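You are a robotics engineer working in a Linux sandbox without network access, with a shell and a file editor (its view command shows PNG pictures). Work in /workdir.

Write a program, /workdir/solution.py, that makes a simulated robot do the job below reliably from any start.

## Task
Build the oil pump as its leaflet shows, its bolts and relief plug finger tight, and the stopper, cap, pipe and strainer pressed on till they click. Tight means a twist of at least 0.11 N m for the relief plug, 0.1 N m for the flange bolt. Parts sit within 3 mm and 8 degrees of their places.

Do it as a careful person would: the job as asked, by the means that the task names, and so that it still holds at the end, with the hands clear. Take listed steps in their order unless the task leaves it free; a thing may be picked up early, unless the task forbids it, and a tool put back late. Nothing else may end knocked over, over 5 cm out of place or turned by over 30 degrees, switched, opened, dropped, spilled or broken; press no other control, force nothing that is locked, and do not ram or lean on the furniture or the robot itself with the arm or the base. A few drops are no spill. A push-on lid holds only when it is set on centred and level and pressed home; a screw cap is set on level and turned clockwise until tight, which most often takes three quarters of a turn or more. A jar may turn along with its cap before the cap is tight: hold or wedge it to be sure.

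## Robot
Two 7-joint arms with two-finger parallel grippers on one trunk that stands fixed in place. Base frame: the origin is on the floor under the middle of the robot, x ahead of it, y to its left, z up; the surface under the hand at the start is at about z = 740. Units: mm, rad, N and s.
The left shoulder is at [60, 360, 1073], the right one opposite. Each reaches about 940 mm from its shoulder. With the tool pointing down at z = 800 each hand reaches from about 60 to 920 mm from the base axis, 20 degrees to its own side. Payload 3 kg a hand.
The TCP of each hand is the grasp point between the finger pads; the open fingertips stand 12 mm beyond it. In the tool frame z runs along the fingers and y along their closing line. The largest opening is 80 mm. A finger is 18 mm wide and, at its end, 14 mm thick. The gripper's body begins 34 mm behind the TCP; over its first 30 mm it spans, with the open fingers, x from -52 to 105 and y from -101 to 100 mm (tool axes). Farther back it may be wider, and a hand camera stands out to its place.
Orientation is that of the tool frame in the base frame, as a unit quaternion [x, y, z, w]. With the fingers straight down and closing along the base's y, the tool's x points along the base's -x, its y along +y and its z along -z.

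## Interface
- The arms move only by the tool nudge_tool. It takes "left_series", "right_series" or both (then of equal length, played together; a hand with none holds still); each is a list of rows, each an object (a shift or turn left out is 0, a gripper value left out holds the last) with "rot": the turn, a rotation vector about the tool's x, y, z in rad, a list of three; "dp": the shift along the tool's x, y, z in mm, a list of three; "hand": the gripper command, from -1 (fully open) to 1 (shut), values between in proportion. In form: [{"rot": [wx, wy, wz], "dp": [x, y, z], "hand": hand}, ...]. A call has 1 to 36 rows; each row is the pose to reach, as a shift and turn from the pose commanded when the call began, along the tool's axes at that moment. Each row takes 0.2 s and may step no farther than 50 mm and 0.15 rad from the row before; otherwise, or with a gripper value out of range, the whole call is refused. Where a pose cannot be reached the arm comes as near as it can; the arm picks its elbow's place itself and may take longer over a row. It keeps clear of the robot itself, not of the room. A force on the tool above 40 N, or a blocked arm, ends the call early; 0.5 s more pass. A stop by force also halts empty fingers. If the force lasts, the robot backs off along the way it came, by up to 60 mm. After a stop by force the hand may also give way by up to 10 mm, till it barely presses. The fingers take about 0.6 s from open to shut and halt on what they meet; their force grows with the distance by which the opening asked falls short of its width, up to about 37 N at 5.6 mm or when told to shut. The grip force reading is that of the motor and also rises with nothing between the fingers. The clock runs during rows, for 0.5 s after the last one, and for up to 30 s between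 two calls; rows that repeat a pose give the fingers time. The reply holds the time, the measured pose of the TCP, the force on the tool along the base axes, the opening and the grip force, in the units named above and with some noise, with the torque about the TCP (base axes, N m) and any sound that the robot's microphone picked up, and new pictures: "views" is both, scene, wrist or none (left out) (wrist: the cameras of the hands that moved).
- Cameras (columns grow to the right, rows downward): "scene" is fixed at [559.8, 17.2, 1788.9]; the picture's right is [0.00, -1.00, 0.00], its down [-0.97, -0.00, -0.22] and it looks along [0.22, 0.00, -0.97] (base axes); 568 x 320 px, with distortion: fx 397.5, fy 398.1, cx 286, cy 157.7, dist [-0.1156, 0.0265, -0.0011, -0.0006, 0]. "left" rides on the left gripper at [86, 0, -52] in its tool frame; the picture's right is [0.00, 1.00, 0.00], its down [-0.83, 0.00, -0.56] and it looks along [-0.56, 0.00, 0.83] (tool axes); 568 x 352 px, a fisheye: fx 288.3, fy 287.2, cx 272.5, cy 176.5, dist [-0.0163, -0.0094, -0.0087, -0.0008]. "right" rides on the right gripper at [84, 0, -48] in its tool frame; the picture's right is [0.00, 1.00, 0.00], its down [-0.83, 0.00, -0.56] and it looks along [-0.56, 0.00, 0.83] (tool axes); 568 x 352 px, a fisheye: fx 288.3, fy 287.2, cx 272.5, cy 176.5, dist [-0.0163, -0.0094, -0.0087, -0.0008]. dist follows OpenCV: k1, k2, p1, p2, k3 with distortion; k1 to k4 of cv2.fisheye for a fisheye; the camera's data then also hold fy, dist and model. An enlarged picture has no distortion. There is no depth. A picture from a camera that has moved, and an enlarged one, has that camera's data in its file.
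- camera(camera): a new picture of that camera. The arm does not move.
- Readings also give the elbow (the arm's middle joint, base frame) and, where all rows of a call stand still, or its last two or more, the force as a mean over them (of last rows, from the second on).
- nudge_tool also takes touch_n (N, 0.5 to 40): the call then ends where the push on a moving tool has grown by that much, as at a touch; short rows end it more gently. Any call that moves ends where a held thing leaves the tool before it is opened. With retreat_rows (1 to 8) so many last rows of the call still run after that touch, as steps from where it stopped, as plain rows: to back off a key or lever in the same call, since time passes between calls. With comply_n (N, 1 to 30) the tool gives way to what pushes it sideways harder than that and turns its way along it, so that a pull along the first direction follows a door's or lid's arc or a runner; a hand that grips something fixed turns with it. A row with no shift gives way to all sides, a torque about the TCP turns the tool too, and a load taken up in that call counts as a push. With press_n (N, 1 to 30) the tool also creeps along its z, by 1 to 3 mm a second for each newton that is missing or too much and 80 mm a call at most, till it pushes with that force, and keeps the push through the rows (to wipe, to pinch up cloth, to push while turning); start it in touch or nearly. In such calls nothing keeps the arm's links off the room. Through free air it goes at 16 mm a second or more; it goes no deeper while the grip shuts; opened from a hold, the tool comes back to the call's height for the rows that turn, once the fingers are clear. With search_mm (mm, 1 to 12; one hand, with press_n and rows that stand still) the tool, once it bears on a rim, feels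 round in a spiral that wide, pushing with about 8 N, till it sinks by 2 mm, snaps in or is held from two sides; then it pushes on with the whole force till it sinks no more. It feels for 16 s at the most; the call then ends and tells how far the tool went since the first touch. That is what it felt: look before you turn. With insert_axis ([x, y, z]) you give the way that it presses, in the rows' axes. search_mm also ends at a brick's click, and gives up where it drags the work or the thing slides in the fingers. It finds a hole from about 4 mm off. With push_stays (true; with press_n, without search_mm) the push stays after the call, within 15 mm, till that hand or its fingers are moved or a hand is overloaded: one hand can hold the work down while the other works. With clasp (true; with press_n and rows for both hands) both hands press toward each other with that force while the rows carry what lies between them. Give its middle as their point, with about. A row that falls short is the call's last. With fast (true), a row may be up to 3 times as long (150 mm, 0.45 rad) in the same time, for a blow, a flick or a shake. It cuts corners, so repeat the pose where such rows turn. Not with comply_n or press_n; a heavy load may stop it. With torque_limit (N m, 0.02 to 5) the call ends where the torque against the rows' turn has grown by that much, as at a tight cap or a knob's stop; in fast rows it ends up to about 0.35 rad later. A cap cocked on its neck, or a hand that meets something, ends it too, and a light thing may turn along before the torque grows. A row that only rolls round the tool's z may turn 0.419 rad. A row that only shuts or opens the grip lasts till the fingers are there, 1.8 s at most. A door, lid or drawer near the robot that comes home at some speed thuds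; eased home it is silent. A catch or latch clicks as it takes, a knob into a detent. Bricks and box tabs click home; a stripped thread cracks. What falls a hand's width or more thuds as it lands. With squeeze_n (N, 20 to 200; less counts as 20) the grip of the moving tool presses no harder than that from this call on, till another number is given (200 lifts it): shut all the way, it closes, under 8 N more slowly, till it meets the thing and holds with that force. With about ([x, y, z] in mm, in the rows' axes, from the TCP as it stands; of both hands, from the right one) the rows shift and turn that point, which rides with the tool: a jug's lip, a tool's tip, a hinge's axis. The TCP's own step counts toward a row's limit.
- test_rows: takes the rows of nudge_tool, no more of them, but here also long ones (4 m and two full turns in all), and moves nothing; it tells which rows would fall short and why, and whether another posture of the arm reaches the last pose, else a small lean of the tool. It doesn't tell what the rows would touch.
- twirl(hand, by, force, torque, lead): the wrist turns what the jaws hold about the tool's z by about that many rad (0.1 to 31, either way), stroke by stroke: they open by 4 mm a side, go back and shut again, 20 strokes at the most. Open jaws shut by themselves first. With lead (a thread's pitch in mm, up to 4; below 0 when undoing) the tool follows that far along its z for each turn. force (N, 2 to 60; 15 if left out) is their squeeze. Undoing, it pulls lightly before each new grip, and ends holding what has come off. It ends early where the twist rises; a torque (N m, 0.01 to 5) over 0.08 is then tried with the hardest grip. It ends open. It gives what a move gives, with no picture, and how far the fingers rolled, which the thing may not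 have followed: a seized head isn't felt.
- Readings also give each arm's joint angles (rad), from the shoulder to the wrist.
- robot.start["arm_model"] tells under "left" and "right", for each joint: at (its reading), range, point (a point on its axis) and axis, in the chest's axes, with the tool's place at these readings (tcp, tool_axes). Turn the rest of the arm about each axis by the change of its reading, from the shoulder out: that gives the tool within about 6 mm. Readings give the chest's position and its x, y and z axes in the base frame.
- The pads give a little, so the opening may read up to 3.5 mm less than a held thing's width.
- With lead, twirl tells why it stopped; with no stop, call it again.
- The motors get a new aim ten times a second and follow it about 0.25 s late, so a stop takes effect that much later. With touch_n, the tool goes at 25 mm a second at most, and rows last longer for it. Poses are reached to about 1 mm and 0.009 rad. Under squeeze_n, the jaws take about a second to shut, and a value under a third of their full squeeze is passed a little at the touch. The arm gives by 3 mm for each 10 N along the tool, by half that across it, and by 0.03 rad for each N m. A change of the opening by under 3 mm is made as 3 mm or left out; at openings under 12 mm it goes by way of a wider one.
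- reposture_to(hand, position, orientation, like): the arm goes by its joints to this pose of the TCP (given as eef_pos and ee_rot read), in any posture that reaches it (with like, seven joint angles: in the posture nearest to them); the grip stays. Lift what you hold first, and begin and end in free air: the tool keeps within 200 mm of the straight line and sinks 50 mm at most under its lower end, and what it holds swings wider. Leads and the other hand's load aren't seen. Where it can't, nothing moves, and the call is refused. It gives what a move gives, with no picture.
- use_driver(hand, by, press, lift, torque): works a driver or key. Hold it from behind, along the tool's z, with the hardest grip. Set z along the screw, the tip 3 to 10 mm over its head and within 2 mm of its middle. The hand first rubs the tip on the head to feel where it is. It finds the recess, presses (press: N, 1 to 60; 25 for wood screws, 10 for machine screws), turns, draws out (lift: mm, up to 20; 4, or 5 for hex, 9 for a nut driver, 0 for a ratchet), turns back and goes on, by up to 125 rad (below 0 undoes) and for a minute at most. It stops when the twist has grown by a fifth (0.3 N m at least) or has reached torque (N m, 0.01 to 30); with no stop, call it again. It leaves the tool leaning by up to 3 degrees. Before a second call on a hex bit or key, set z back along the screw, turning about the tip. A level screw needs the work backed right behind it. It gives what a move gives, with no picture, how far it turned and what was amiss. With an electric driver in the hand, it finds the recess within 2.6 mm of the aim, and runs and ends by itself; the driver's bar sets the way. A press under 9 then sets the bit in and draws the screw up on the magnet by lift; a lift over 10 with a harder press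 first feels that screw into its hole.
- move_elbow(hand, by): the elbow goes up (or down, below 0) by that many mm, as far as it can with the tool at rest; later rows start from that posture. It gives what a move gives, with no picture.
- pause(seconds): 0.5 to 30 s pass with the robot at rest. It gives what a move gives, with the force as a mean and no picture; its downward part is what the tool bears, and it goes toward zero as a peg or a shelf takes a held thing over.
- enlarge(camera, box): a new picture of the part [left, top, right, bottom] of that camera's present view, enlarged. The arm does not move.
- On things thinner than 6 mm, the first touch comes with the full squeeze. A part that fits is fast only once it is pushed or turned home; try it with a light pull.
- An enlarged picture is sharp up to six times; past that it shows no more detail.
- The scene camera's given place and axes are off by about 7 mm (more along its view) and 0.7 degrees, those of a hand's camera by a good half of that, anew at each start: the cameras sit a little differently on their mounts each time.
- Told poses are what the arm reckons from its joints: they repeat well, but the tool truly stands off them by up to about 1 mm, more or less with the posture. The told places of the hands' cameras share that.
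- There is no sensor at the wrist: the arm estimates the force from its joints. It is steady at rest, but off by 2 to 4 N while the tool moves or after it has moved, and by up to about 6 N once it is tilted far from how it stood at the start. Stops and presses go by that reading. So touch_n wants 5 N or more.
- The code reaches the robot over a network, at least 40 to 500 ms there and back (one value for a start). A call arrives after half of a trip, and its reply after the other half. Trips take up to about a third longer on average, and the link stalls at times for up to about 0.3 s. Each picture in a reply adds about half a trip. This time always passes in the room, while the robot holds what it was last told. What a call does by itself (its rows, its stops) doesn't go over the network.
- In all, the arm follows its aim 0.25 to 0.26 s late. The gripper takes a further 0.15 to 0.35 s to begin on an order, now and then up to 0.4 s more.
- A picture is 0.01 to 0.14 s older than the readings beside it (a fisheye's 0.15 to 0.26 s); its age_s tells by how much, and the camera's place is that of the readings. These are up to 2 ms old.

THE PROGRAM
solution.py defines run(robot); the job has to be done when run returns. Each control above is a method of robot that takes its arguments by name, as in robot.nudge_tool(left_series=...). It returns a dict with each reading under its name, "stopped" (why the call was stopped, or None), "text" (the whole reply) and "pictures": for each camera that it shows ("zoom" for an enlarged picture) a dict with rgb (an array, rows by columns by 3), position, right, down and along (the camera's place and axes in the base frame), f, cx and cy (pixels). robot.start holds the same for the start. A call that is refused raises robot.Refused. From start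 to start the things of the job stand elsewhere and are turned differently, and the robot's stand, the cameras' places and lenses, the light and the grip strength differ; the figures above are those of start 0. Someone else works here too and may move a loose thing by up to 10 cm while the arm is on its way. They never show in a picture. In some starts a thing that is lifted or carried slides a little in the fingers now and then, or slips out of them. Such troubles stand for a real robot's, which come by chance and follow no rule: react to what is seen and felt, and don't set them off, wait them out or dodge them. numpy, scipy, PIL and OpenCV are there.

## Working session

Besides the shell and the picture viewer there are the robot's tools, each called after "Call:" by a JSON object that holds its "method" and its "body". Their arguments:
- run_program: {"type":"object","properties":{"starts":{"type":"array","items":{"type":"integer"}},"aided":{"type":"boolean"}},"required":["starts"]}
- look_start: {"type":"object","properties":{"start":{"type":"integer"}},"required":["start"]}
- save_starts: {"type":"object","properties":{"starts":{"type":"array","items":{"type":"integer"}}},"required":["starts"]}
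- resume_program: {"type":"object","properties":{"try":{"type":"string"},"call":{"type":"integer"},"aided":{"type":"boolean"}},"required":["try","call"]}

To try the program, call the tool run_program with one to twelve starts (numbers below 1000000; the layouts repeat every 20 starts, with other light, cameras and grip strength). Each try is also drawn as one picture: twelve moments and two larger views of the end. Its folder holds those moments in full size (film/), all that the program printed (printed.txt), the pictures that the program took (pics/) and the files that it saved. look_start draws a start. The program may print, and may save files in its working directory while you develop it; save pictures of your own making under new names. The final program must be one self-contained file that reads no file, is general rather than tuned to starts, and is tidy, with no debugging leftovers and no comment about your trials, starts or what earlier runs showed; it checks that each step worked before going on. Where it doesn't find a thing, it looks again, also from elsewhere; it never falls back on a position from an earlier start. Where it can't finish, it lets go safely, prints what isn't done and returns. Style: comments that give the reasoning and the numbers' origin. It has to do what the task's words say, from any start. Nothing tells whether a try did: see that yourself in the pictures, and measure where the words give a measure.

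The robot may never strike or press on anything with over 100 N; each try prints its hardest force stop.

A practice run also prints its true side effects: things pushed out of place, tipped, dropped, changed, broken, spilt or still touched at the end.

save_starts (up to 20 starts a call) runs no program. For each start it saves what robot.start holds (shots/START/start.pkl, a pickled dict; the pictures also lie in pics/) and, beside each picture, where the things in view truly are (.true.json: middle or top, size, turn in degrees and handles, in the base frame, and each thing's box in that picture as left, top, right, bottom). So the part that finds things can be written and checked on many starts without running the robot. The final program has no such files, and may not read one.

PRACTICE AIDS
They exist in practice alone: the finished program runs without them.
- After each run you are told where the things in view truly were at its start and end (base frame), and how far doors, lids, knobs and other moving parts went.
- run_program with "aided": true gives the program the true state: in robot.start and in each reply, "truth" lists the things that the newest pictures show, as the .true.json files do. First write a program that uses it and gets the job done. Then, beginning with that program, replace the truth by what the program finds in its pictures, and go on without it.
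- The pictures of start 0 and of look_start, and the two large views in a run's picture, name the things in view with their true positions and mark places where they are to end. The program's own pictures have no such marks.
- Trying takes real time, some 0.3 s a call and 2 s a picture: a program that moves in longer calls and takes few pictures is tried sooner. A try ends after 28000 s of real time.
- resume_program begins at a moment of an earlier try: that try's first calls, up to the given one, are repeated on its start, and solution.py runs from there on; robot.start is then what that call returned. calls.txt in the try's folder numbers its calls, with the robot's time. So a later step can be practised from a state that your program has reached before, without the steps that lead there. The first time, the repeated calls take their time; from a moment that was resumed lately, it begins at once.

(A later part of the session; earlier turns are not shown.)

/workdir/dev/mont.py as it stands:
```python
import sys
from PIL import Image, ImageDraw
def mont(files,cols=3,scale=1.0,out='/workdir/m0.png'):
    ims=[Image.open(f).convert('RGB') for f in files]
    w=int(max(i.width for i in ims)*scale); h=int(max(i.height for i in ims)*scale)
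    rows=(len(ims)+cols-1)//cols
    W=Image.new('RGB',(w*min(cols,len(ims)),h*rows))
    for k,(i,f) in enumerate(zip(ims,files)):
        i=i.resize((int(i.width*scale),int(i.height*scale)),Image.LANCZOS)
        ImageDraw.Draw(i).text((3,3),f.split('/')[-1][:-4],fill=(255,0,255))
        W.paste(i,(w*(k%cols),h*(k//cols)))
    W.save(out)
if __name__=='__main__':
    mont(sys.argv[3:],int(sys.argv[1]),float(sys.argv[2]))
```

```bash
cd /workdir && grep -h "heard" runs/021_start{46,48,49,50,51,52}/texts.txt | sort | uniq -c; awk '/flange bolt . plan/,/state 10/' runs/021_start52/out.txt | cut -c1-170
```

```text
     23 heard: snap
[417 1421s] flange bolt 1 plan -27.12 left 0.41 0 [0.  0.  4.5] 7.5 13 True [-30.   48.   32.7] -20 -0.0
[422 1428s]   glance 0.94 [ 0.3 -0.3  0. ]
[425 1431s]   glance 0.95 [ 0.9 -0.2  0. ]
[425 1431s]   both 0.95 [-0.2 -0.2  0.9] -0.38 T[ 0.   0.1 -0.7] 0 -90.0
[426 1432s]   lower 8 False [ 0.5  0.5 -0.5] [0.9 2.2 1.2] 21.6
[427 1435s]   grip [ 0.2 -0.4 -0.8] 12.3 [0.6 1.  0.2]
[432 1446s]   in hand 0.68 0.0 12.3 T[ 0.4 -0.  -1. ] 0 -111.0
[433 1462s]   lower 8 True [ 0.5 -0.2  4. ] [ 0.2 -0.9  2.7] 12.3
[434 1477s]   lower 14 False [-0.4 -0.4  1.4] [0.8 0.  3. ] 12.3
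[434 1477s]   set in 33.14 [-0.4 -0.4] [0.8 0.  3. ] 12.3
[438 1490s]   gauge flange bolt 1 0.9 0.89 32.55 -21.22 0.0 T[-0.4  0.2 -0.4] 0 -111.0
[439 1492s]   tighten left 0
[442 1496s]   gauge flange bolt 1 0.69 0.81 32.39 -23.27 0.0 T[-0.4  0.2 -0.2] 0 -111.0
[445 1515s]   shut False [-0.2 -0.5  0.1] 12.3 37.19 [-0.2 -0.9  0.5]
[446 1557s]   stroke -173.22 12.3 [-0.8  0.2  1.7] [0.04, -0.08, -0.1] -2.42 False 
[451 1573s]   gauge flange bolt 1 0.85 0.88 32.09 4.49 0.0 T[-0.4  0.2 -0.9] 0 36.0
[454 1589s]   shut False [-0.1  0.2  0.3] 11.8 64.48 [-1.2 -1.1  0.3]
[455 1643s]   stroke -145.56 11.8 [-0.7 -1.5  0.8] [0.11, 0.11, -0.01] -1.97 False 
[460 1661s]   gauge flange bolt 1 0.84 0.82 30.98 -25.62 0.0 T[-0.4  0.2  0.2] 0 -175.0
[464 1677s]   shut False [-0.3 -0.2 -0.3] 12.3 34.55 [1.9 0.7 1.7]
[465 1733s]   stroke -175.52 12.3 [ 1.5 -0.2  0.5] [0.27, 0.11, -0.01] -2.45 False 
[470 1749s]   gauge flange bolt 1 0.86 0.85 30.26 4.36 0.0 T[-0.4  0.2 -0.1] 0 -25.0
[474 1765s]   shut False [-0.5 -0.5  0. ] 12.3 64.22 [0.4 0.5 1.1]
[475 1817s]   stroke -145.71 12.3 [ 0.1 -0.1  1.6] [0.08, 0.19, -0.22] -1.96 False 
[480 1834s]   gauge flange bolt 1 0.85 0.82 29.68 -26.35 0.0 T[-0.4  0.2 -0.5] 0 124.0
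[483 1846s]   shut False [ 0.3  0.3 -0.5] 12.3 33.82 [ 1.  -1.7 -1. ]
[484 1890s]   stroke -176.21 12.3 [-3.3 -2.9  1.4] [0.36, 0.17, -0.01] -2.46 False 
[489 1906s]   gauge flange bolt 1 0.89 0.88 28.96 3.67 0.0 T[-0.4  0.2 -0.8] 0 -86.0
[493 1920s]   shut False [-0.2 -0.5 -0.6] 12.3 63.4 [-2.7  1.6  1.2]
[494 1977s]   stroke -146.54 12.3 [-0.9  0.4  1.4] [0.23, 0.22, 0.12] -1.97 False 
[499 1992s]   gauge flange bolt 1 0.59 0.85 28.39 -29.96 0.0 T[-0.4  0.2 -0.2] 0 63.0
[503 2011s]   shut False [ 0.  -0.  -0.3] 12.3 30.37 [-1.1  1.7 -0.5]
[504 2059s]   stroke -180.22 12.3 [-6.5 -0.3  1.8] [0.2, 0.01, 0.15] -2.51 False 
[509 2078s]   gauge flange bolt 1 0.75 0.87 27.4 -2.27 0.0 T[-0.4  0.2 -0.2] 0 -150.0
[512 2092s]   shut False [-0.1 -0.1 -0.2] 12.3 57.7 [ 0.1 -1.4  2.2]
[513 2132s]   stroke -152.46 12.3 [-1.1 -2.8  0.9] [0.32, 0.15, -0.14] -2.06 False 
[518 2151s]   gauge flange bolt 1 0.88 0.89 27.01 27.42 0.0 T[-0.4  0.2 -0.8] 0 -2.0
[522 2168s]   shut False [-0.2 -0.1  0.1] 12.3 27.54 [-1.8 -0.2  2.2]
[523 2211s]   stroke -182.17 12.3 [-2.1  1.   1.8] [0.15, -0.09, -0.05] -2.53 False 
[528 2224s]   gauge flange bolt 1 0.76 0.86 25.86 -4.01 0.0 T[-0.4  0.2  0.3] 0 148.0
[531 2240s]   shut False [ 0.2  0.4 -0.2] 12.3 55.75 [-1.4  0.8  0.7]
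[532 2279s]   stroke -154.46 12.3 [-4.4 -0.7  1.5] [0.25, 0.13, -0.03] -2.08 False 
[537 2298s]   gauge flange bolt 1 0.91 0.86 25.35 26.44 0.0 T[-0.4  0.2 -0.2] 0 -64.0
[541 2311s]   shut False [-0.2 -0.3  0.4] 11.8 26.34 [-0.8  2.   1. ]
[542 2345s]   stroke -184.0 12.3 [0.  0.  3.2] [0.22, 0.05, -0.23] -2.56 False 
[547 2359s]   gauge flange bolt 1 0.9 0.9 24.91 -13.18 0.0 T[-0.4  0.2  0.3] 0 -163.0
[550 2372s]   shut True [-0.5 -0.3  0.6] 12.3 -12.63 [-0.3 -2.4 -0.7]
[551 2381s]     snug -24.49 12.9 [0.05, 0.12, 0.16] 
[552 2390s]     snug -36.73 13.4 [0.05, 0.16, 0.1] 
[552 2390s]   stroke -36.73 13.4 [-0.9 -0.1  2.8] [0.05, 0.16, 0.1] -0.19 False 
[558 2405s]   gauge flange bolt 1 0.88 0.86 24.96 -11.71 0.0 T[-0.4  0.2  0.2] 0 -163.0
[558 2405s]   end -11.71
[559 2406s] state 10
```

```bash
cd /workdir && ls runs/021_start57/pics | head; python3 dev/mont.py 2 1.4 runs/021_start57/pics/*left.png; grep -h "body" runs/02[01]_*/out.txt | grep "^\[5 " | awk '{print $4}' | tr '\n' ' '; grep -h "calib" runs/02[01]_*/out.txt | cut -c1-120
```

```text
000_left.json
000_left.png
000_right.json
000_right.png
000_scene.json
000_scene.png
006_left.json
006_left.png
010_left.json
010_left.png
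0.88 0.92 0.86 0.84 0.8 0.94 0.91 0.94 0.91 0.87 0.8 0.76 0.68 0.59 0.89 [24 63s] calib left [2.  0.5 3.2] [-0.2 -0.2  0.4] [779.1  48.2 801.7] -0.34 5 0.37
[46 113s] calib right [ 7.8  4.8 -4.8] [ 0.  -0.4  0.1] [779.8  50.2 801.7] -0.07 6 0.28
[24 62s] calib left [5.3 2.9 5.8] [ 0.2  0.3 -0.7] [779.9  49.8 802.1] 0.08 5 0.3
[46 111s] calib right [-3.  -2.  -0.7] [0.7 0.  0.4] [779.6  50.1 800.8] 0.08 6 0.26
[24 71s] calib left [-3.9 -0.3 -3.4] [ 0.1  0.3 -0.5] [779.8  49.8 802.3] 0.11 5 0.33
[46 123s] calib right [ 0.7  2.  -2.2] [-0.1  0.3  0.1] [779.8  50.2 801.8] -0.14 6 0.37
[24 110s] calib left [ 1.9  6.6 -4.7] [0.5 0.1 0.2] [779.7  49.3 801.2] 0.19 5 0.32
[46 165s] calib right [-0.9  1.1  4.9] [-0.1 -0.3 -0. ] [779.6  49.8 801. ] -0.03 6 0.29
[24 127s] calib left [ 0.8  0.2 -2.2] [ 0.3  0.1 -0.1] [780.4  50.1 802.9] 0.24 5 0.37
[46 184s] calib right [-0.2 -0.2  4.9] [ 0.1  0.4 -0.1] [780.2  50.3 801.7] -0.06 6 0.26
[24 121s] calib left [-2.6  3.4  6.9] [-0.2 -0.3 -0. ] [779.8  50.7 799.8] -0.14 5 0.38
[46 180s] calib right [ 0.4  4.6 -7.3] [ 0.3 -0.2  0. ] [780.1  49.6 802.1] -0.14 6 0.29
[24 122s] calib left [-2.2 -0.  -5.7] [-0.2  0.   0.1] [779.9  49.8 802. ] 0.36 5 0.38
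[46 180s] calib right [ 1.1  4.5 -4.9] [ 0.5 -0.2  0.2] [780.7  49.6 802.3] 0.01 6 0.42
[24 121s] calib left [ 1.5  0.6 -2.5] [0.1 0.4 0.1] [779.4  49.  801.3] -0.12 5 0.34
[46 174s] calib right [-2.2  0.2  7.9] [ 0.4  0.1 -0.2] [779.6  49.3 801. ] -0.08 6 0.39
[24 93s] calib left [ 3.2  1.4 -4.2] [-0.1 -0.5  0.1] [780.   49.6 801.8] -0.47 5 0.29
[46 160s] calib right [ 0.5  1.6 -2.8] [-0.  -0.2  0.1] [780.1  50.  802.7] -0.29 6 0.31
[24 100s] calib left [-2.   0.7  8.4] [ 0.1 -0.  -0.5] [780.   50.1 801.8] 0.08 5 0.35
[46 167s] calib right [-0.6  2.8 -4.6] [0.2 0.2 0.1] [779.1  51.  801.4] 0.17 6 0.32
[24 122s] calib left [-4.1  3.1  1.1] [0.  0.2 0.4] [779.6  50.  801.1] 0.03 5 0.32
[46 175s] calib right [0.8 3.5 2.6] [ 0.2 -0.1  0.3] [780.1  50.3 802.5] -0.03 6 0.41
[24 127s] calib left [ 0.3 -2.8 -1.6] [0.1 0.3 0.1] [780.   49.8 801.8] -0.01 5 0.36
[46 184s] calib right [-1.8  0.7 -3.9] [ 0.3 -0.2 -0.2] [780.3  49.8 801.9] -0.04 6 0.43
[27 139s] calib left [-5.8  0.5 -6.9] [-0.2  0.2 -0.1] [780.   49.8 801.9] 0.02 5 0.37
[49 195s] calib right [ 0.2 -1.1  6.8] [ 0.1  0.3 -0.2] [779.9  50.1 801.2] 0.01 6 0.41
    calibrate(left, find_body(left))
[24 104s] calib left [1.8 3.8 7.3] [0.4 0.  0.4] [779.2  49.9 802. ] 0.31 5 0.39
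[46 170s] calib right [ 1.2  2.5 -7.2] [0.1 0.1 0.2] [780.1  50.  801.7] 0.11 6 0.31
```

View /workdir/m0.png

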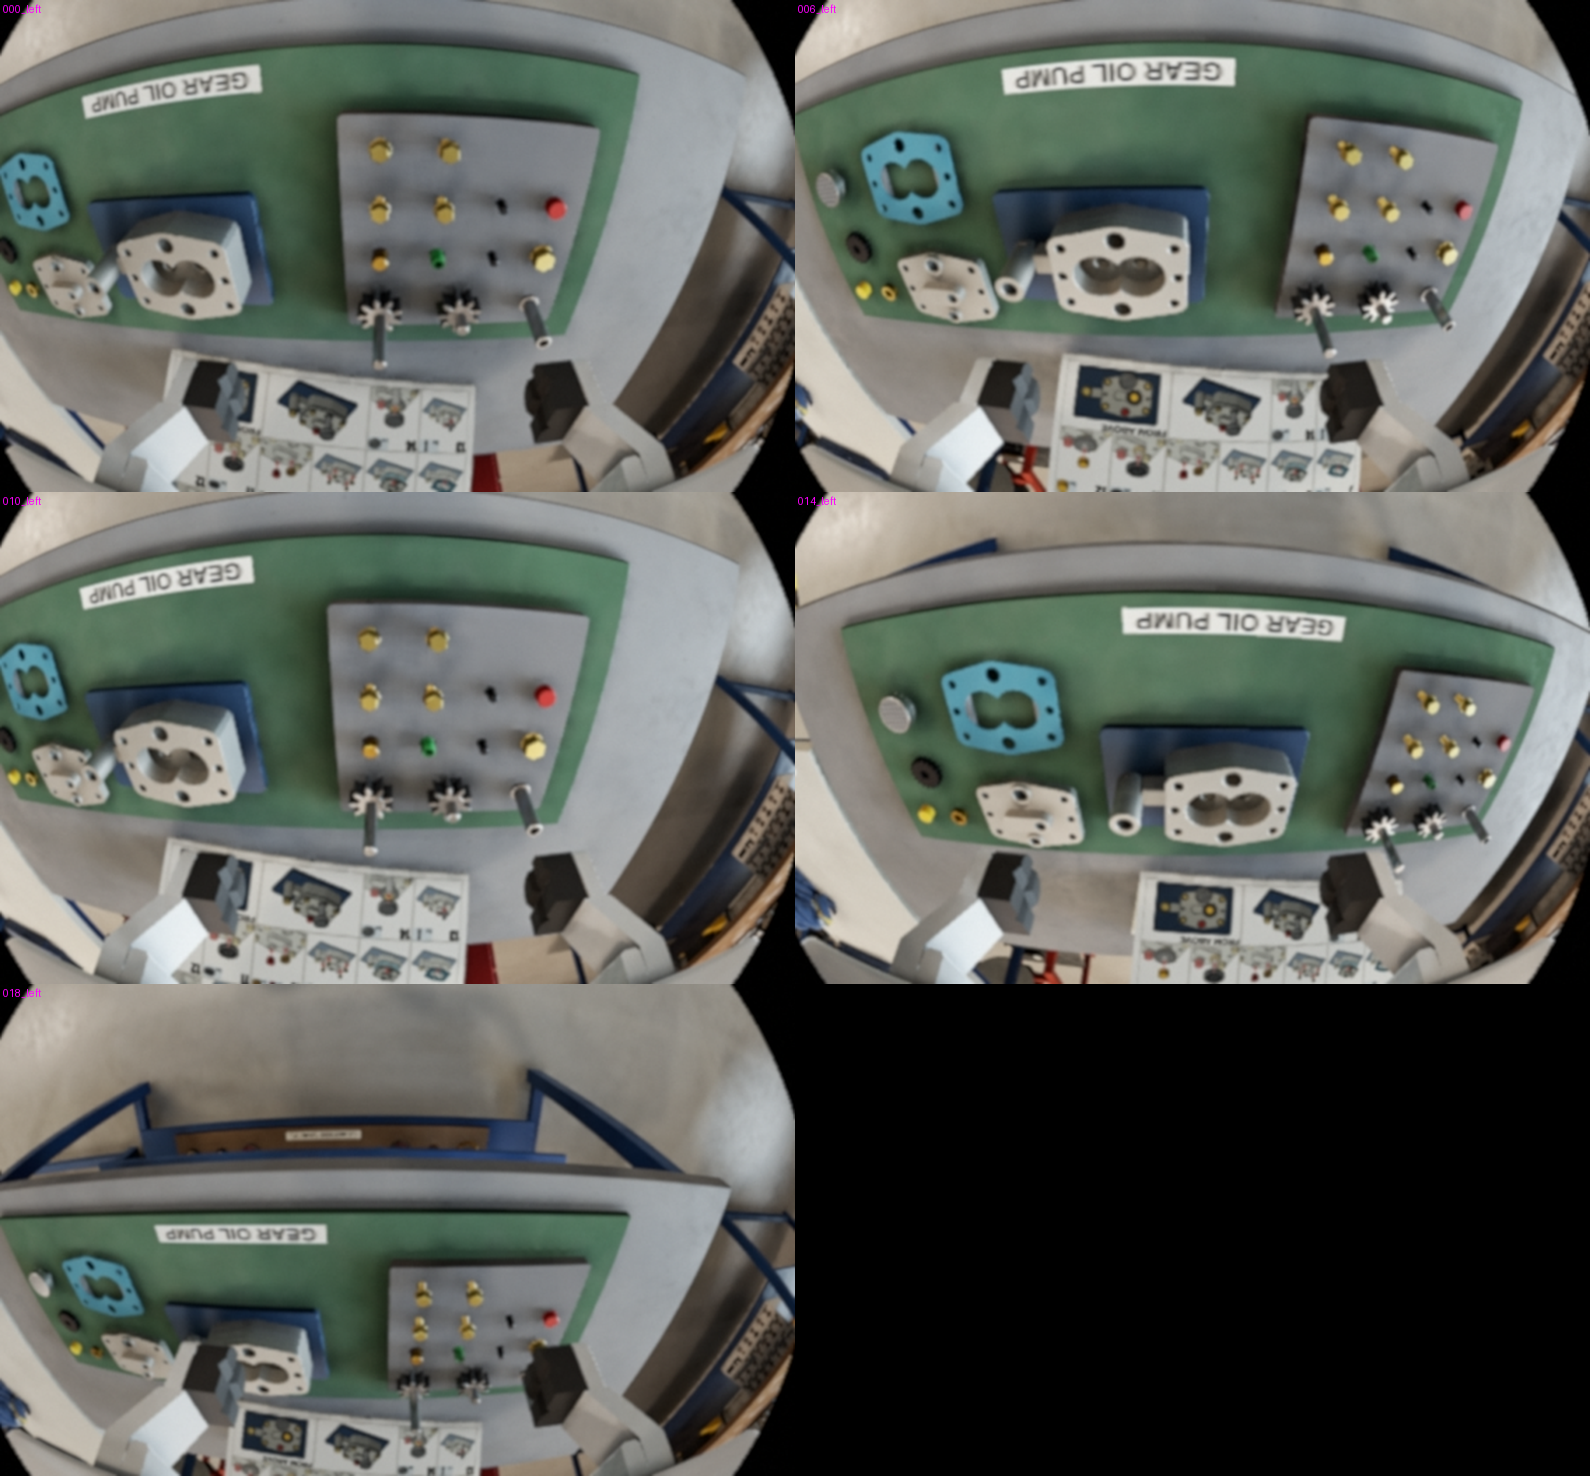

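```bash
cd /workdir && grep -B6 -A3 "FAILED dowel 2" runs/021_start46/out.txt | cut -c1-200; grep -n "out of reach\|fell short\|falls short\|short" runs/021_start4*/texts.txt runs/021_start5[012]/texts.txt runs/020*/texts.txt | cut -c1-330 | head -20
```

```text
[163 603s]     push [-0.1  0.6 -4.6] [ 1.3  1.7 31.6]
[164 609s]     push [-0.1  0.7 -4.6] [ 0.7  1.7 32.8]
[164 609s]   pressed [-0.2  0.4  0. ] [ 0.8  1.5 35.3] False
[168 629s]   gauge dowel 1 0.63 0.91 11.35 0.0 0.0 T[0.2 0.7 1. ] 2 -136.0
[169 636s] state 3
[169 638s] dowel 2 plan -18.47 left -10.0 4 [0.  0.  4.6] 8.0 8 True [ 0. 51. 15.] -90 4.0
[170 655s] FAILED dowel 2 tion.py", line 1494, in dev_run
    job.mount(part)
    ~~~~~~~~~^^^^^^
  File "solution.py", line 1386, in mount
```

```bash
cd /workdir && sed -n 1,30p runs/021_start48/calls.txt | tr '\n' ';'; ls runs/021_start48/pics | head -40 | tr '\n' ' '; python3 dev/mont.py 3 0.9 $(ls runs/021_start48/pics/*zoom*.png | head -6)
```

```text
1 0.9 s nudge_tool;2 2.3 s nudge_tool;3 4.4 s nudge_tool;4 5.5 s pause;5 5.7 s camera;6 17.8 s nudge_tool;7 19.0 s pause;8 19.1 s enlarge;9 24.4 s nudge_tool;10 25.6 s pause;11 25.7 s enlarge;12 30.3 s nudge_tool;13 31.4 s pause;14 31.6 s enlarge;15 34.9 s nudge_tool;16 36.0 s pause;17 36.2 s enlarge;18 40.5 s nudge_tool;19 41.6 s pause;20 41.8 s enlarge;21 46.1 s nudge_tool;22 47.3 s pause;23 47.5 s enlarge;24 49.1 s camera;25 50.0 s nudge_tool;26 52.9 s nudge_tool;27 55.8 s nudge_tool;28 58.3 s nudge_tool;29 59.4 s pause;30 59.6 s enlarge;000_left.json 000_left.png 000_right.json 000_right.png 000_scene.json 000_scene.png 006_left.json 006_left.png 010_zoom.json 010_zoom.png 014_zoom.json 014_zoom.png 018_zoom.json 018_zoom.png 022_zoom.json 022_zoom.png 026_zoom.json 026_zoom.png 030_zoom.json 030_zoom.png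 031_left.json 031_left.png 039_zoom.json 039_zoom.png 043_zoom.json 043_zoom.png 047_zoom.json 047_zoom.png 051_zoom.json 051_zoom.png 055_zoom.json 055_zoom.png 059_zoom.json 059_zoom.png 060_right.json 060_right.png 068_right.json 068_right.png 069_zoom.json 069_zoom.png 
```

View /workdir/m0.png

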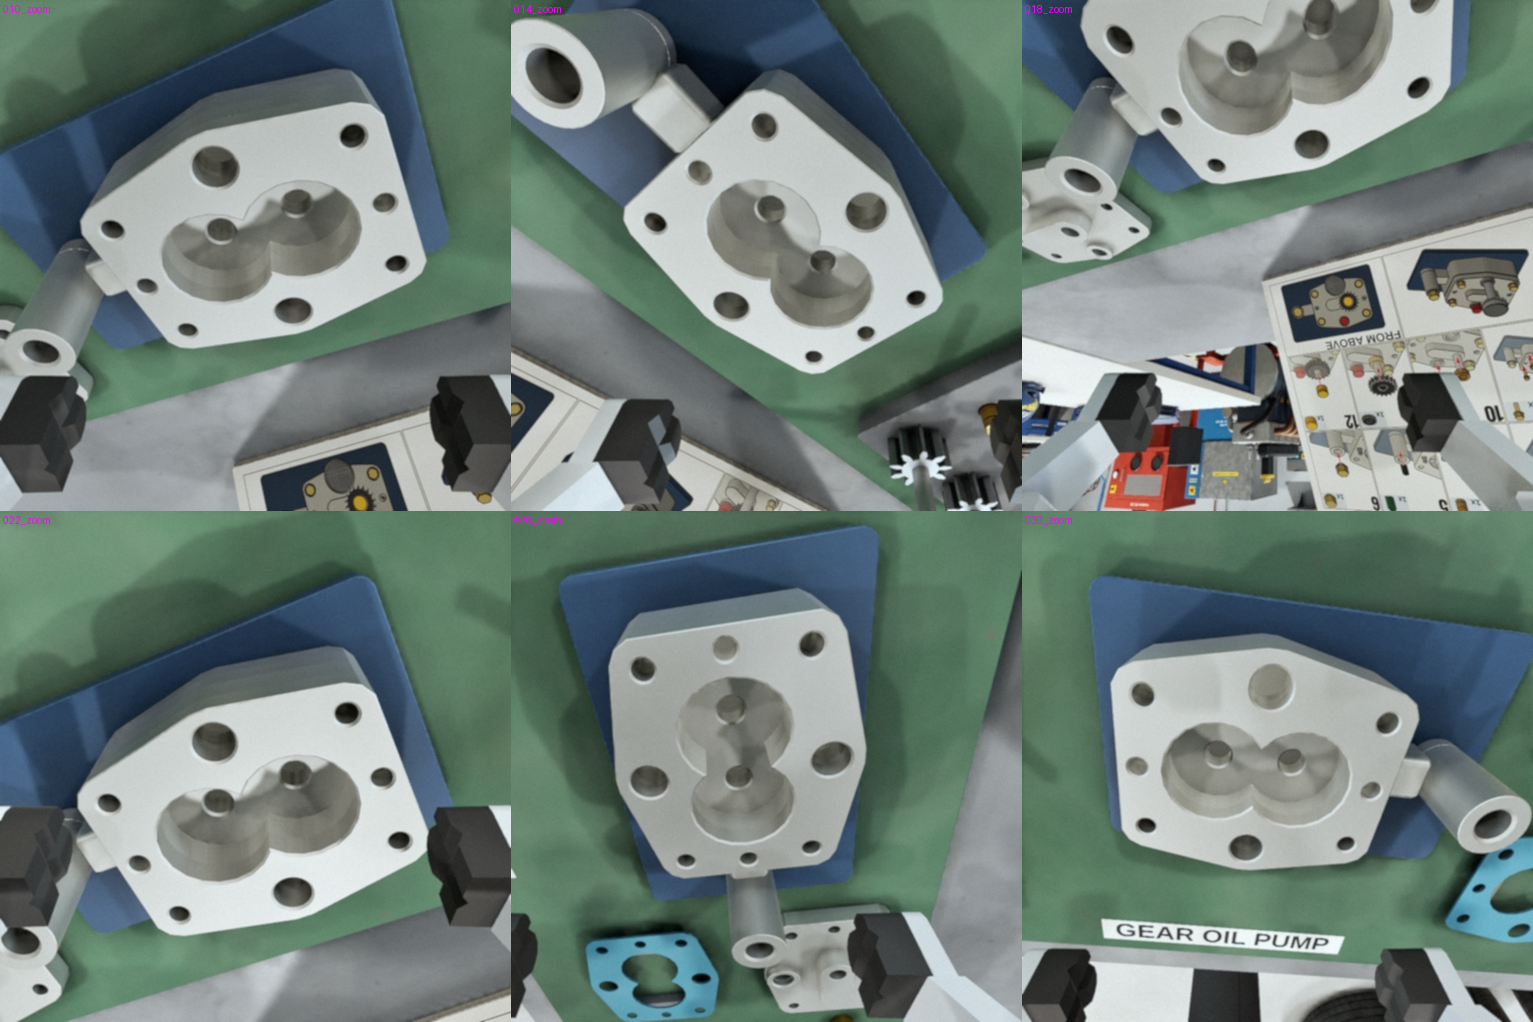

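```bash
cd /workdir && awk '/^=== 169 /,/^=== 172 /' runs/021_start46/texts.txt | cut -c1-400 | grep -v "^right\|chest"; grep -h -v "^===\|^left\|^right\|^clock\|^chest" runs/021_start*/texts.txt | sed 's/[0-9.-]\+/N/g' | cut -c1-220 | sort | uniq -c | sort -rn | head -30
```

```text
=== 169 pause {'seconds': 0.5}
clock: 268.7
left_eef_pos: [784.3, 2.5, 832.4]
left_ee_rot: [0.255, 0.966, -0.011, 0.05]
left_wrist_force: [4.6, 10.3, 0.4]
left_mean force: [4.54, 10.31, 0.49]
left_torque: [0.25, -0.13, -0.05]
left_finger_gap: 43.8
left_grip_force: 0.0
left_joint angles: [0.342, 1.14, 0.22, 0.923, -0.23, 0.997, 0.026]
left_elbow: [355.9, 236.1, 1131.9]
=== 170 nudge_tool {'left_series': 20}
clock: 275.3
left_eef_pos: [718.1, 336.5, 862.3]
left_ee_rot: [0.088, 0.996, -0.005, 0.034]
left_wrist_force: [0.4, 0.4, 0.3]
left_mean force: [0.39, 0.16, 0.37]
left_torque: [0.11, -0.11, -0.08]
left_finger_gap: 39.9
left_grip_force: 0.1
left_joint angles: [-0.096, 0.574, 0.138, 1.845, -0.099, 0.663, -0.082]
left_elbow: [300.0, 371.8, 1294.1]
left joints allow a turn about the tool's z of: [4.014, -2.793]
=== 171 nudge_tool {'left_series': 2}
clock: 276.4
left_eef_pos: [718.3, 337.2, 930.6]
left_ee_rot: [0.088, 0.995, -0.005, 0.035]
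left_wrist_force: [2.1, 1.1, -0.8]
left_torque: [0.11, 0.03, -0.07]
left_finger_gap: 39.9
left_grip_force: 0.0
left_joint angles: [-0.106, 0.459, 0.152, 1.833, -0.077, 0.789, -0.098]
left_elbow: [273.1, 369.8, 1320.0]
left joints allow a turn about the tool's z of: [4.014, -2.793]
=== 172 nudge_tool {'left_series': 3}
   3214 N times; it has an f, cx and cy of its own
   1682 stops so far: N, the hardest at N N
    215 taken
     95 stopped in row N (right hand): the force on the tool changed by as much as was asked; the commanded pose now lies on the row's line, as far along as the tool got
     62 stopped in row N (left hand): the force on the tool changed by as much as was asked; the commanded pose now lies on the row's line, as far along as the tool got
     33 the right tool went since the first touch: [N, N, N]
     26 heard: snap
     12 stopped in row N (right hand): it sank and bears again, or is held from two sides; the commanded pose is now the measured one
     11 stopped in row N (right hand): the torque grew by the amount asked; the commanded pose is now the measured one
      9 the left tool went since the first touch: [N, N, N]
      9 stopped in row N (left hand): it sank and bears again, or is held from two sides; the commanded pose is now the measured one
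      6 heard: thud
      5 stopped in row N (left hand): the torque grew by the amount asked; the commanded pose is now the measured one
      4 stopped in row N (left hand): the held thing left the tool; the commanded pose is now the measured one
      3 stopped in row N (left hand): the force on the tool passed its limit at N N (the readings are from after the stop); the commanded pose is now the measured one
      2 stopped in row N (right hand): the held thing left the tool; the commanded pose is now the measured one
      2 heard: thud, thud
      1 stopped in row N (right hand): the force on the tool passed its limit at N N (the readings are from after the stop); the commanded pose is now the measured one
```

```bash
cd /workdir && cat > dev/ev.sh <<'EOF'
#!/bin/bash
grep -a "INJECT\|LOST\|examined\|FAILED\| plan \|state \|searched\|Trouble\|Error" $1/out.txt | grep -v "raise " | sed 's/FAILED \([a-z0-9 ]*\) .*/FAILED \1/; s/<run_path>.//' | cut -c1-${2:-170}
EOF
chmod +x dev/ev.sh; dev/ev.sh runs/021_start49 | awk '/state 6/,/state 7/'; dev/ev.sh runs/021_start54
```

```text
[268 1054s] state 6
[268 1055s] relief plug plan -10.0 left -0.02 15 [0.  0.  4.4] 9.5 19 True [  0.  -96.   40.5] -30 15.0
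[279 1084s] LOST the relief plug slipped out of the fingers [-36.7 250.6  21.8]
[297 1129s]   examined 0.63 [-14.5 313.2 -24. ] 0.0 0.85 [-15.9 315.8 -14.6] 0.0 0.0 T[ 0.3 -0.6  0.8] 0 -91.0
[297 1130s] relief plug plan -10.08 left -1.23 15 [0.  0.  4.4] 9.5 19 True [  0.  -96.   40.5] -30 15.0
[313 1215s]   searched 41.42 [-0.5 -0.1] [0.7 1.5 3.8] stopped in row 4 : it sank and bears again, or is held from two sides
[403 1547s] state 7
[76 335s] state 0
[76 337s] short gear plan -19.98 left -29.62 4 [ 0.   0.  -4.4] 17.0 12 True [  0. -18.  20.] -30.0 4.0
[87 364s] INJECT short gear 6 17 [ 38.1 179.5 102. ]
[89 371s] LOST the short gear slipped out of the fingers [ 38.2 180.7 101.8]
[107 429s]   examined 0.67 [-23.9 140.9 -23.6] 88.74 0.56 [-25.2 137.2 -28.5] 89.43 64.66 T[ 0.7  0.3 -0.3] 90 -26.0
[107 429s] short gear plan 79.94 left 64.66 -45 [2.6 5.4 7.8] 7.0 12 True [  0. -18.  20.] 10.08 44.43
[109 437s] FAILED short gear
Trouble: the left hand didn't get to [-24. 139.  59.]: out of reach
[113 445s] state 1
[113 446s] long gear plan -23.06 left -9.55 4 [ 0.   0.  -9.4] 22.0 12 True [ 0. 18. 60.] -3.67 4.0
[124 471s] INJECT long gear 3 12 [ 48.5 168.4  61.8]
[126 478s] FAILED long gear
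Trouble: the left hand didn't get to [-0. 18. 90.]: injected
[134 510s] state 2
[134 511s] dowel 1 plan -12.8 left -10.0 4 [0.  0.  4.6] 8.0 8 True [  0. -51.  15.] -50 4.0
[144 533s] INJECT dowel 1 8 24 [-58.1 167.   22.6]
[146 537s] LOST the dowel 1 slipped out of the fingers [-57.9 166.9  22.7]
[164 574s]   examined 0.62 [ -9.8 294.5 -24.3] 27.38 0.51 [ -6.8 293.6 -33.8] 44.56 -173.43 T[-60.   -0.5  10.2] 0 -90.0
[164 574s] FAILED dowel 1
Trouble: the dowel 1 lies where no hand can take it
[167 579s] state 3
[167 581s] dowel 2 plan -27.35 left -10.0 0 [0. 0. 4.] 8.0 8 True [ 0. 51. 15.] -20 -0.0
[177 604s] INJECT dowel 2 8 15 [-26.7 160.9  21.3]
[179 608s] LOST the dowel 2 slipped out of the fingers [-26.9 161.4  21.3]
[197 649s]   examined 0.54 [-59.2 294.6 -23. ] 0.0 0.35 [-60.7 295.3 -33.2] 30.72 132.62 T[  -0.4 -124.3   17.1] 0 -102.0
[200 654s] FAILED dowel 2
Trouble: no hand reaches [ 92. 148. -34.]
[203 660s] state 4
[203 661s] relief plunger plan -9.96 left -10.0 15 [0.  0.  5.9] 8.0 14 True [  0. -96.  31.] -30 15.0
[213 686s] INJECT relief plunger 12 22 [-94.3  -7.1  22.3]
[215 689s] LOST the relief plunger slipped out of the fingers [-94.5  -7.3  22.3]
[233 725s]   examined 0.81 [-97.9  -7.1 -22. ] 0.0 0.96 [-94.6  -6.8 -27.4] 0.0 0.0 T[ 0.  -0.2  0.3] 0 -100.0
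[233 727s] relief plunger plan -23.56 right 31.75 4 [0.  0.  4.6] 8.0 14 True [  0. -96.  31.] 30 4.0
[253 787s]   searched 28.86 [-0.5 -0.3] [ 0.6 -0.5 -0.5] stopped in row 4 : it sank and bears again, or is held from two sides
[259 808s] state 5
[259 808s] relief spring plan -9.8 left -10.0 15 [0.  0.  5.9] 8.0 12 True [  0. -96.  31.] -30 15.0
[271 834s] INJECT relief spring 2 24 [ -4.6 242.2  10. ]
[273 840s] LOST the relief spring slipped out of the fingers [ -4.6 242.1  10. ]
[291 881s]   examined 0.76 [ -4.7 241.2 -21. ] 0.0 0.79 [ -4.8 241.7 -20. ] 0.0 0.0 T[0.3 0.2 1.4] 0 -90.0
[291 882s] relief spring plan -9.79 left -4.75 15 [0.  0.  5.9] 8.0 12 True [  0. -96.  31.] -30 15.0
[314 938s] state 6
[314 938s] relief plug plan -9.82 left 0.4 15 [0.  0.  4.4] 9.5 19 True [  0.  -96.   40.5] -30 15.0
[336 999s] state 7
[336 999s] gasket plan -8.04 left -90.73 8 [0.  0.  8.1] 5.0 38 True [0. 0. 7.] -90.0 8.0
[346 1032s] INJECT gasket 12 14 [-32.5  -0.5  58.4]
[348 1038s] LOST the gasket slipped out of the fingers [-32.2   0.6  58.6]
[366 1071s]   examined 0.78 [-0.4 -1.4  2. ] 0.0 0.85 [ 0.2 -0.8  2.2] 0.0 0.0 T[ 0.1 -0.2  0.7] 0 -90.0
[366 1071s] gasket plan -8.45 left -90.11 0 [ 0.   0.  10.6] 1.43 38 True [0. 0. 7.] -90.0 -0.0
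[385 1113s] state 8
[385 1113s] cover plan -5.2 right 0.34 15 [0.  0.  2.9] 11.0 60 True [ 0.  0. 28.] -0.0 15.0
[405 1180s] state 9
[405 1181s] flange bolt 3 plan -19.08 left 0.07 4 [0.  0.  5.1] 7.5 13 True [30.  48.  32.7] 0 4.0
[429 1400s]   searched 32.05 [-0.2  0.1] [ 1.4 -0.1  1.3] stopped in row 4 : it sank and bears again, or is held from two sides
[434 1414s] state 12
[434 1415s] stopper plan -12.32 left 0.0 12 [0.  0.  4.6] 9.0 18 True [38.  0. 33.] -20 12.0
[444 1445s] INJECT stopper 11 19 [ -0.4 137.9   9.7]
[446 1450s] LOST the stopper slipped out of the fingers [ -0.5 138.    9.6]
[464 1493s]   examined 0.73 [ -0.9 140.9 -25. ] 0.0 0.93 [ -0.7 138.1 -30.2] 0.0 0.0 T[ 0.1 -0.1 -0.4] 0 -102.0
[464 1493s] stopper plan 22.59 left -144.58 12 [0.  0.  8.6] 5.0 18 True [38.  0. 33.] -20 12.0
[496 1674s] state 14
[496 1675s] collar plan -5.92 right 10.0 18 [0.  0.  6.2] 8.0 22 True [ 0.  18.  38.5] 30 18.0
[518 1746s] state 15
[518 1747s] sprocket plan -5.51 right 29.91 15 [0.  0.  4.9] 9.0 43 True [ 0.  18.  49.4] 30.0 15.0
[528 1783s] INJECT sprocket 16 20 [  1.3 -26.9  61.4]
[530 1788s] LOST the sprocket slipped out of the fingers [  1.4 -27.   61.5]
[547 1826s] FAILED sprocket
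Trouble: no hand reaches [ 26. -47. -22.]
[550 1832s] state 16
[550 1832s] cap plan -6.37 right 10.0 18 [0.  0.  3.2] 11.0 20 True [ 0.  18.  65.2] 30 18.0
[573 1886s] LOST the cap isn't in its seat [ 0.  18.  64.2]
[596 1930s]   examined 0.38 [ 3.7 -4.9 24. ] 130.32 0.22 [ 2.3 15.3 44.9] 133.05 70.04 
[602 1943s]   examined 0.37 [30.7 48.6 28. ] 0.0 0.32 [30.  48.9 26.9] 28.23 169.73 
[605 1950s] FAILED cap
Trouble: no hand reaches [ 43.  20. -33.]
[608 1954s] state 17
[608 1955s] pipe plan -25.06 left 0.0 0 [ 0.  0. -8.] 20.0 15.4 True [-38.    0.   79.1] -20 -0.0
[644 2163s] state 18
[644 2164s] strainer plan -19.2 right 10.0 4 [0.  0.  1.6] 11.0 45 True [-38.    0.   91.6] 30 4.0
[656 2196s] INJECT strainer 2 19 [ -88.  -344.9    5.9]
[658 2199s] LOST the strainer slipped out of the fingers [ -87.9 -344.9    6. ]
[676 2232s]   examined 0.28 [ -91.6 -347.5  -21. ] 0.0 0.23 [ -90.  -345.   -25.6] 0.0 0.0 
[682 2241s]   examined 0.23 [-157.  -403.4  -18.6] 19.55 0.1 [-156.4 -396.5  -43.4] 11.27 137.33 
[700 2274s]   examined 0.37 [ -92.7 -343.7  -21. ] 0.0 0.22 [ -90.  -344.9  -25.6] 0.0 0.0 
[718 2310s]   examined 0.26 [ -91.7 -344.5  -21. ] 0.0 0.31 [ -90.1 -344.8  -25.7] 0.0 0.0 
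[724 2321s]   examined 0.25 [ -94.4 -343.8  -18.6] 23.13 0.42 [ -92.1 -345.2  -28.3] 23.7 -170.63 
[742 2355s]   examined 0.44 [ -86.5 -353.4  -20.2] 34.82 0.41 [ -89.4 -346.6  -30.2] 32.3 -80.71 
[748 2367s]   examined 0.38 [ -89.1 -348.2  -21. ] 0.0 0.23 [ -90.2 -344.9  -25.5] 0.0 0.0 
[754 2379s]   examined 0.3 [ -83.6 -352.3  -19.1] 53.27 0.27 [ -82.9 -352.7  -20.3] 54.08 8.83 
[769 2413s] FAILED strainer
Trouble: no hand reaches [-39.  18.  26.]
[772 2417s] state 19
```

```bash
cd /workdir && dev/ev.sh runs/021_start55 150 | grep -v "state" | head -42; echo; dev/ev.sh runs/021_start58 150 | grep -v "state" | head -62
```

```text
[76 348s] short gear plan -19.91 left -29.7 4 [ 0.   0.  -4.4] 17.0 12 True [  0. -18.  20.] -30.0 4.0
[93 421s]   searched 20.58 [-0.9  0.3] [ 0.6 -1.1  3.1] stopped in row 4 : it sank and bears again, or is held from two sides
[98 434s] long gear plan -23.48 left -9.47 4 [ 0.   0.  -9.4] 22.0 12 True [ 0. 18. 60.] -10.15 4.0
[117 494s] dowel 1 plan -12.1 left -10.0 12 [0.  0.  5.6] 8.0 8 True [  0. -51.  15.] -60 12.0
[128 526s] INJECT dowel 1 24 24 [ -0.7 -51.3  33.5]
[130 530s] LOST the dowel 1 slipped out of the fingers [ -0.7 -51.2  33.7]
[163 677s] dowel 2 plan -18.45 left -10.0 4 [0.  0.  4.6] 8.0 8 True [ 0. 51. 15.] -90 4.0
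[173 716s] INJECT dowel 2 13 15 [ 0.7 51.9 32.8]
[175 722s] LOST the dowel 2 slipped out of the fingers [ 0.6 51.6 33. ]
[196 775s]   examined 0.84 [-18.1  40.4   4. ] 90.51 0.88 [-5.9 57.4  5.1] 89.66 53.04 T[ 0.2  0.2 -0.9] 90 -37.0
[196 775s] dowel 2 plan 6.6 left -126.96 12 [0.  0.  9.3] 4.27 8 False [-135.5  -39.9  -44.9] -0.46 12
[211 821s] LOST the dowel 2 had to be laid down for a better grip [-135.4  -39.4  -44.8]
[229 861s]   examined 0.57 [-15.1 -52.   21. ] 0.0 0.88 [ -0.9 -51.1  12. ] 3.0 -177.08 T[ 0.4  0.2 -0.3] 3 -142.0
[229 862s] dowel 2 plan 11.89 left -57.08 15 [0.  0.  5.9] 8.0 8 True [ 0. 51. 15.] -70 13.5
[239 890s] LOST the dowel 2 slipped out of the fingers [ -1.5 -49.6  38.2]
[258 940s]   examined 0.71 [-30.3 -61.5  19.7] 37.85 0.43 [-35.  -53.6   8.4] 42.98 -133.91 T[30.  -3.4  0.4] 3 -142.0
[266 961s]   examined 0.69 [  21.7 -170.9  -24.3] 15.5 0.36 [  25.1 -170.2  -36.9] 10.87 176.92 T[-27.  118.5  48.3] 3 -142.0
[272 973s]   examined 0.69 [ -81.8 -168.3  -24.3] 8.68 0.38 [ -85.3 -167.5  -38.5] 7.86 -126.07 T[-39.5 125.5   3.1] 90 89.0
[292 1015s]   examined 0.63 [ -9.5 -51.   21. ] 0.0 0.87 [ -0.8 -52.   11.9] 3.5 -104.98 T[ 0.7 -0.4 -0.3] 3 -142.0
[292 1016s] dowel 2 plan 16.03 left 19.24 8 [0.  0.  5.1] 8.0 8 True [ 0. 51. 15.] -70 6.03
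[310 1095s]   searched 15.99 [-0.1  0.1] [ 3.2 -2.4  1.3] stopped in row 4 : it sank and bears again, or is held from two sides
[344 1242s] relief plunger plan -9.9 left -10.0 15 [0.  0.  5.9] 8.0 14 True [  0. -96.  31.] -30 15.0
[354 1271s] INJECT relief plunger 17 22 [-69.1 -95.7   7.7]
[356 1276s] LOST the relief plunger slipped out of the fingers [-69.1 -95.6   7.9]
[376 1322s]   examined 0.55 [ -75.3 -102.3  -37. ] 90.49 0.91 [-73.7 -99.9 -42. ] 89.6 55.57 T[-0.   0.2 -0.8] 90 -34.0
[376 1323s] relief plunger plan 29.56 right 55.57 -12 [0.  0.  6.6] 7.0 14.0 False [-136.   -40.4  -42.1] 181.9 -12
[393 1394s] LOST the relief plunger had to be laid down for a better grip [-135.6  -39.7  -33.9]
[414 1440s]   examined 0.43 [-114.3   14.6  -37. ] 90.47 0.95 [-132.6   18.   -42.4] 90.07 176.6 T[ 0.6 -0.1 -0.5] 90 -94.0
[414 1440s] relief plunger plan 38.38 right 176.6 -45 [0. 0. 8.] 6.81 14 True [  0.  -96.   36.2] 30 45.07
[435 1602s]   searched 36.04 [-0.6 -1.2] [4.2 3.4 7.9] 
[442 1630s] relief spring plan -9.74 left -10.0 15 [0.  0.  5.9] 8.0 12 True [  0. -96.  31.] -30 15.0
[465 1689s] relief plug plan -9.76 left 0.32 15 [0.  0.  4.4] 9.5 19 True [  0.  -96.   40.5] -30 15.0
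[488 1760s] gasket plan 33.34 right 89.37 12 [0.  0.  8.6] 5.0 38 True [0. 0. 7.] 90.0 12.0
[510 1827s] cover plan 4.79 right -0.28 15 [0.  0.  2.9] 11.0 60 True [ 0.  0. 28.] 0.0 15.0
[520 1867s] INJECT cover 13 14 [ 0.6 -0.6 97.3]
[522 1875s] LOST the cover slipped out of the fingers [ 0.8 -1.  97.6]
[655 2131s] FAILED cover
Trouble: the cover is nowhere to be seen
[658 2138s] flange bolt 4 plan -24.45 left -0.05 0 [0.  0.  4.5] 7.5 13 True [-30.  -48.   32.7] -20 -0.0
[668 2164s] INJECT flange bolt 4 4 17 [-74.7 145.2  18.3]
[670 2177s] LOST the flange bolt 4 slipped out of the fingers [-74.9 145.   19.2]
[688 2214s]   examined 0.66 [-75.7 145.3 -10.8] 8.71 0.84 [-75.4 144.1 -13.3] 0.0 0.0 T[ 0.4  0.  -0.5] 0 -93.0

[76 320s] short gear plan -20.31 left -29.74 4 [ 0.   0.  -4.4] 17.0 12 True [  0. -18.  20.] -30.0 4.0
[86 344s] INJECT short gear 9 17 [ 26.8 114.   54.6]
[88 351s] LOST the short gear slipped out of the fingers [ 26.1 114.   54.2]
[106 410s]   examined 0.69 [ 27.3 117.1   8. ] 0.0 0.74 [ 27.1 113.9   2. ] 0.0 0.0 T[ 1.3 -0.9 -0. ] 0 -90.0
[106 412s] short gear plan -19.16 left 10.1 4 [ 0.   0.  -4.4] 17.0 12 True [  0. -18.  20.] -30.0 4.0
[121 479s]   searched 20.86 [-0.9  0.7] [-0.8  0.3  0. ] stopped in row 4 : it sank and bears again, or is held from two sides
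[126 491s] long gear plan -23.5 left -9.69 4 [ 0.   0.  -9.4] 22.0 12 True [ 0. 18. 60.] -12.81 4.0
[147 543s] dowel 1 plan -13.07 left -10.0 4 [0.  0.  4.6] 8.0 8 True [  0. -51.  15.] -50 4.0
[157 566s] INJECT dowel 1 8 24 [-56.6 167.1  22. ]
[159 570s] LOST the dowel 1 slipped out of the fingers [-56.9 166.9  21.7]
[177 607s]   examined 0.78 [-55.2 161.7 -23. ] 0.0 0.99 [-57.3 167.2 -14.5] 0.0 0.0 T[ 1.   0.3 -1. ] 0 -102.0
[177 607s] dowel 1 plan -0.83 left -82.63 4 [0.  0.  4.6] 8.0 8 True [  0. -51.  15.] -50 4.0
[227 765s] dowel 2 plan -18.48 left -10.0 4 [0.  0.  4.6] 8.0 8 True [ 0. 51. 15.] -90 4.0
[237 794s] INJECT dowel 2 9 15 [-20.8 139.9  21.5]
[239 798s] LOST the dowel 2 slipped out of the fingers [-21.5 138.9  21.9]
[257 838s]   examined 0.86 [-21.8 141.8 -23. ] 0.0 0.97 [-21.6 138.9 -28.5] 0.0 0.0 T[ 1.2 -0.6 -1. ] 0 -143.0
[257 839s] dowel 2 plan -13.68 left -82.69 8 [0.  0.  5.1] 8.0 8 True [ 0. 51. 15.] -70 8.0
[311 1037s] relief plunger plan -10.13 left -10.0 15 [0.  0.  5.9] 8.0 14 True [  0. -96.  31.] -30 15.0
[332 1091s] relief spring plan -9.97 left -10.0 15 [0.  0.  5.9] 8.0 12 True [  0. -96.  31.] -30 15.0
[344 1125s] INJECT relief spring 22 24 [ -1.2 -95.3  57.7]
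[346 1130s] LOST the relief spring slipped out of the fingers [ -0.7 -95.4  58.2]
[351 1140s] relief plug plan -9.99 left 0.45 15 [0.  0.  4.4] 9.5 19 True [  0.  -96.   40.5] -30 15.0
[363 1174s] INJECT relief plug 26 27 [ -0.3 -96.5  52.6]
[365 1180s] FAILED relief plug
Trouble: the left hand didn't get to [  0. -96.  52.]: injected
[369 1191s] gasket plan 33.2 right 90.3 12 [0.  0.  8.6] 5.0 38 True [0. 0. 7.] 90.0 12.0
[379 1216s] INJECT gasket 4 14 [-100.7 -176.    38.2]
[381 1221s] LOST the gasket slipped out of the fingers [-100.3 -175.6   38.7]
[399 1249s]   examined 0.58 [ -67.4 -174.5  -42. ] 0.0 0.45 [ -67.9 -174.4  -39.7] 0.0 0.0 T[ 0.8 -0.1 -0.3] 2 -89.0
[417 1281s]   examined 0.69 [ -67.3 -174.5  -42. ] 0.0 0.45 [ -67.8 -174.5  -39.7] 0.0 0.0 T[ 0.7  0.  -0.3] 2 -89.0
[417 1281s] gasket plan 33.06 right 90.17 12 [0.  0.  8.6] 5.0 38 True [0. 0. 7.] 90.0 12.0
[430 1342s] LOST the gasket slipped out of the fingers [ -99.  -175.7   -6.9]
[448 1374s]   examined 0.41 [ -64.7 -173.5  -42. ] 0.0 0.98 [ -65.  -173.1  -40.2] 6.4 -57.33 T[-0.1  0.5 -0.8] 6 -89.0
[448 1374s] FAILED gasket
Trouble: the gasket lies where no hand can take it
[451 1380s] cover plan 4.57 right -0.52 15 [0.  0.  2.9] 11.0 60 True [ 0.  0. 28.] 0.0 15.0
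[461 1413s] INJECT cover 9 14 [ 16.  -66.5  97.7]
[463 1419s] LOST the cover slipped out of the fingers [ 16.4 -66.2  98.2]
[475 1441s] FAILED cover
Trouble: no hand reaches [ 101. -124.  -31.]
[478 1451s] flange bolt 3 plan -19.49 left 0.24 4 [0.  0.  5.1] 7.5 13 True [30.  48.  32.7] 0 4.0
[488 1471s] INJECT flange bolt 3 3 11 [-45.8 171.1  21.1]
[490 1479s] LOST the flange bolt 3 slipped out of the fingers [-45.6 170.3  21.5]
[508 1519s]   examined 0.62 [-44.4 163.4  -8. ] 0.0 0.9 [-45.9 169.7   0.3] 0.0 0.0 T[ 0.6 -0.4 -0.4] 0 -90.0
[508 1520s] flange bolt 3 plan -19.43 left 0.27 4 [0.  0.  5.1] 7.5 13 True [30.  48.  32.7] 0 4.0
[527 1562s] stopper plan -12.22 left 0.0 12 [0.  0.  4.6] 9.0 18 True [38.  0. 33.] -10 12.0
[537 1588s] INJECT stopper 12 19 [  6.1 114.8  36.9]
[539 1591s] LOST the stopper slipped out of the fingers [  6.  114.7  36.6]
[557 1628s]   examined 0.78 [  6.5 116.8 -25. ] 0.0 0.97 [  6.7 114.3 -30.5] 0.0 0.0 T[ 0.8 -0.2 -1. ] 0 -97.0
[557 1629s] stopper plan -11.46 left -29.78 12 [0.  0.  4.6] 9.0 18 True [38.  0. 33.] -10 12.0
[577 1669s] LOST the stopper isn't in its seat [38.  0. 32.]
[598 1713s]   examined 0.64 [31.2  1.7 19. ] 0.0 0.74 [37.8  0.4 12.6] 0.0 0.0 T[ 1.  -0.5 -1.2] 2 -78.0
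[598 1713s] stopper plan 7.15 left -46.3 12 [0.  0.  4.6] 9.0 18 True [38.  0. 33.] -40 12.0
[618 1745s] LOST the stopper isn't in its seat [38.  0. 32.]
[639 1786s]   examined 0.54 [26.2  1.3 13.2] 70.9 0.32 [31.8 -1.7  8.2] 72.18 -163.91 T[-1.7 -1.9 -3.3] 7 -78.0
[645 1800s]   examined 0.52 [26.5  1.4 13.2] 69.37 0.34 [32.3 -2.1  7.2] 74.2 -162.73 T[-2.2 -1.7 -2.6] 7 -78.0
[651 1811s]   examined 0.49 [30.9  0.9 19. ] 0.0 0.8 [37.6  0.6 12.8] 5.72 123.85 T[ 0.7 -0.8 -1.4] 7 -78.0
[651 1811s] stopper plan 9.52 left -38.14 15 [0.  0.  4.9] 9.0 18 True [38.  0. 33.] -40 9.56
[674 1850s] LOST the stopper isn't in its seat [38.  0. 32.]
[695 1891s]   examined 0.6 [30.4  1.7 19. ] 0.0 0.63 [37.7  0.5 12.4] 0.0 0.0 T[ 1.2 -0.6 -0.9] 3 -85.0
[695 1891s] stopper plan 2.36 left -40.24 12 [0.  0.  4.6] 9.0 18 True [38.  0. 33.] -40 12.0
[715 1925s] LOST the stopper isn't in its seat [38.  0. 32.]
```

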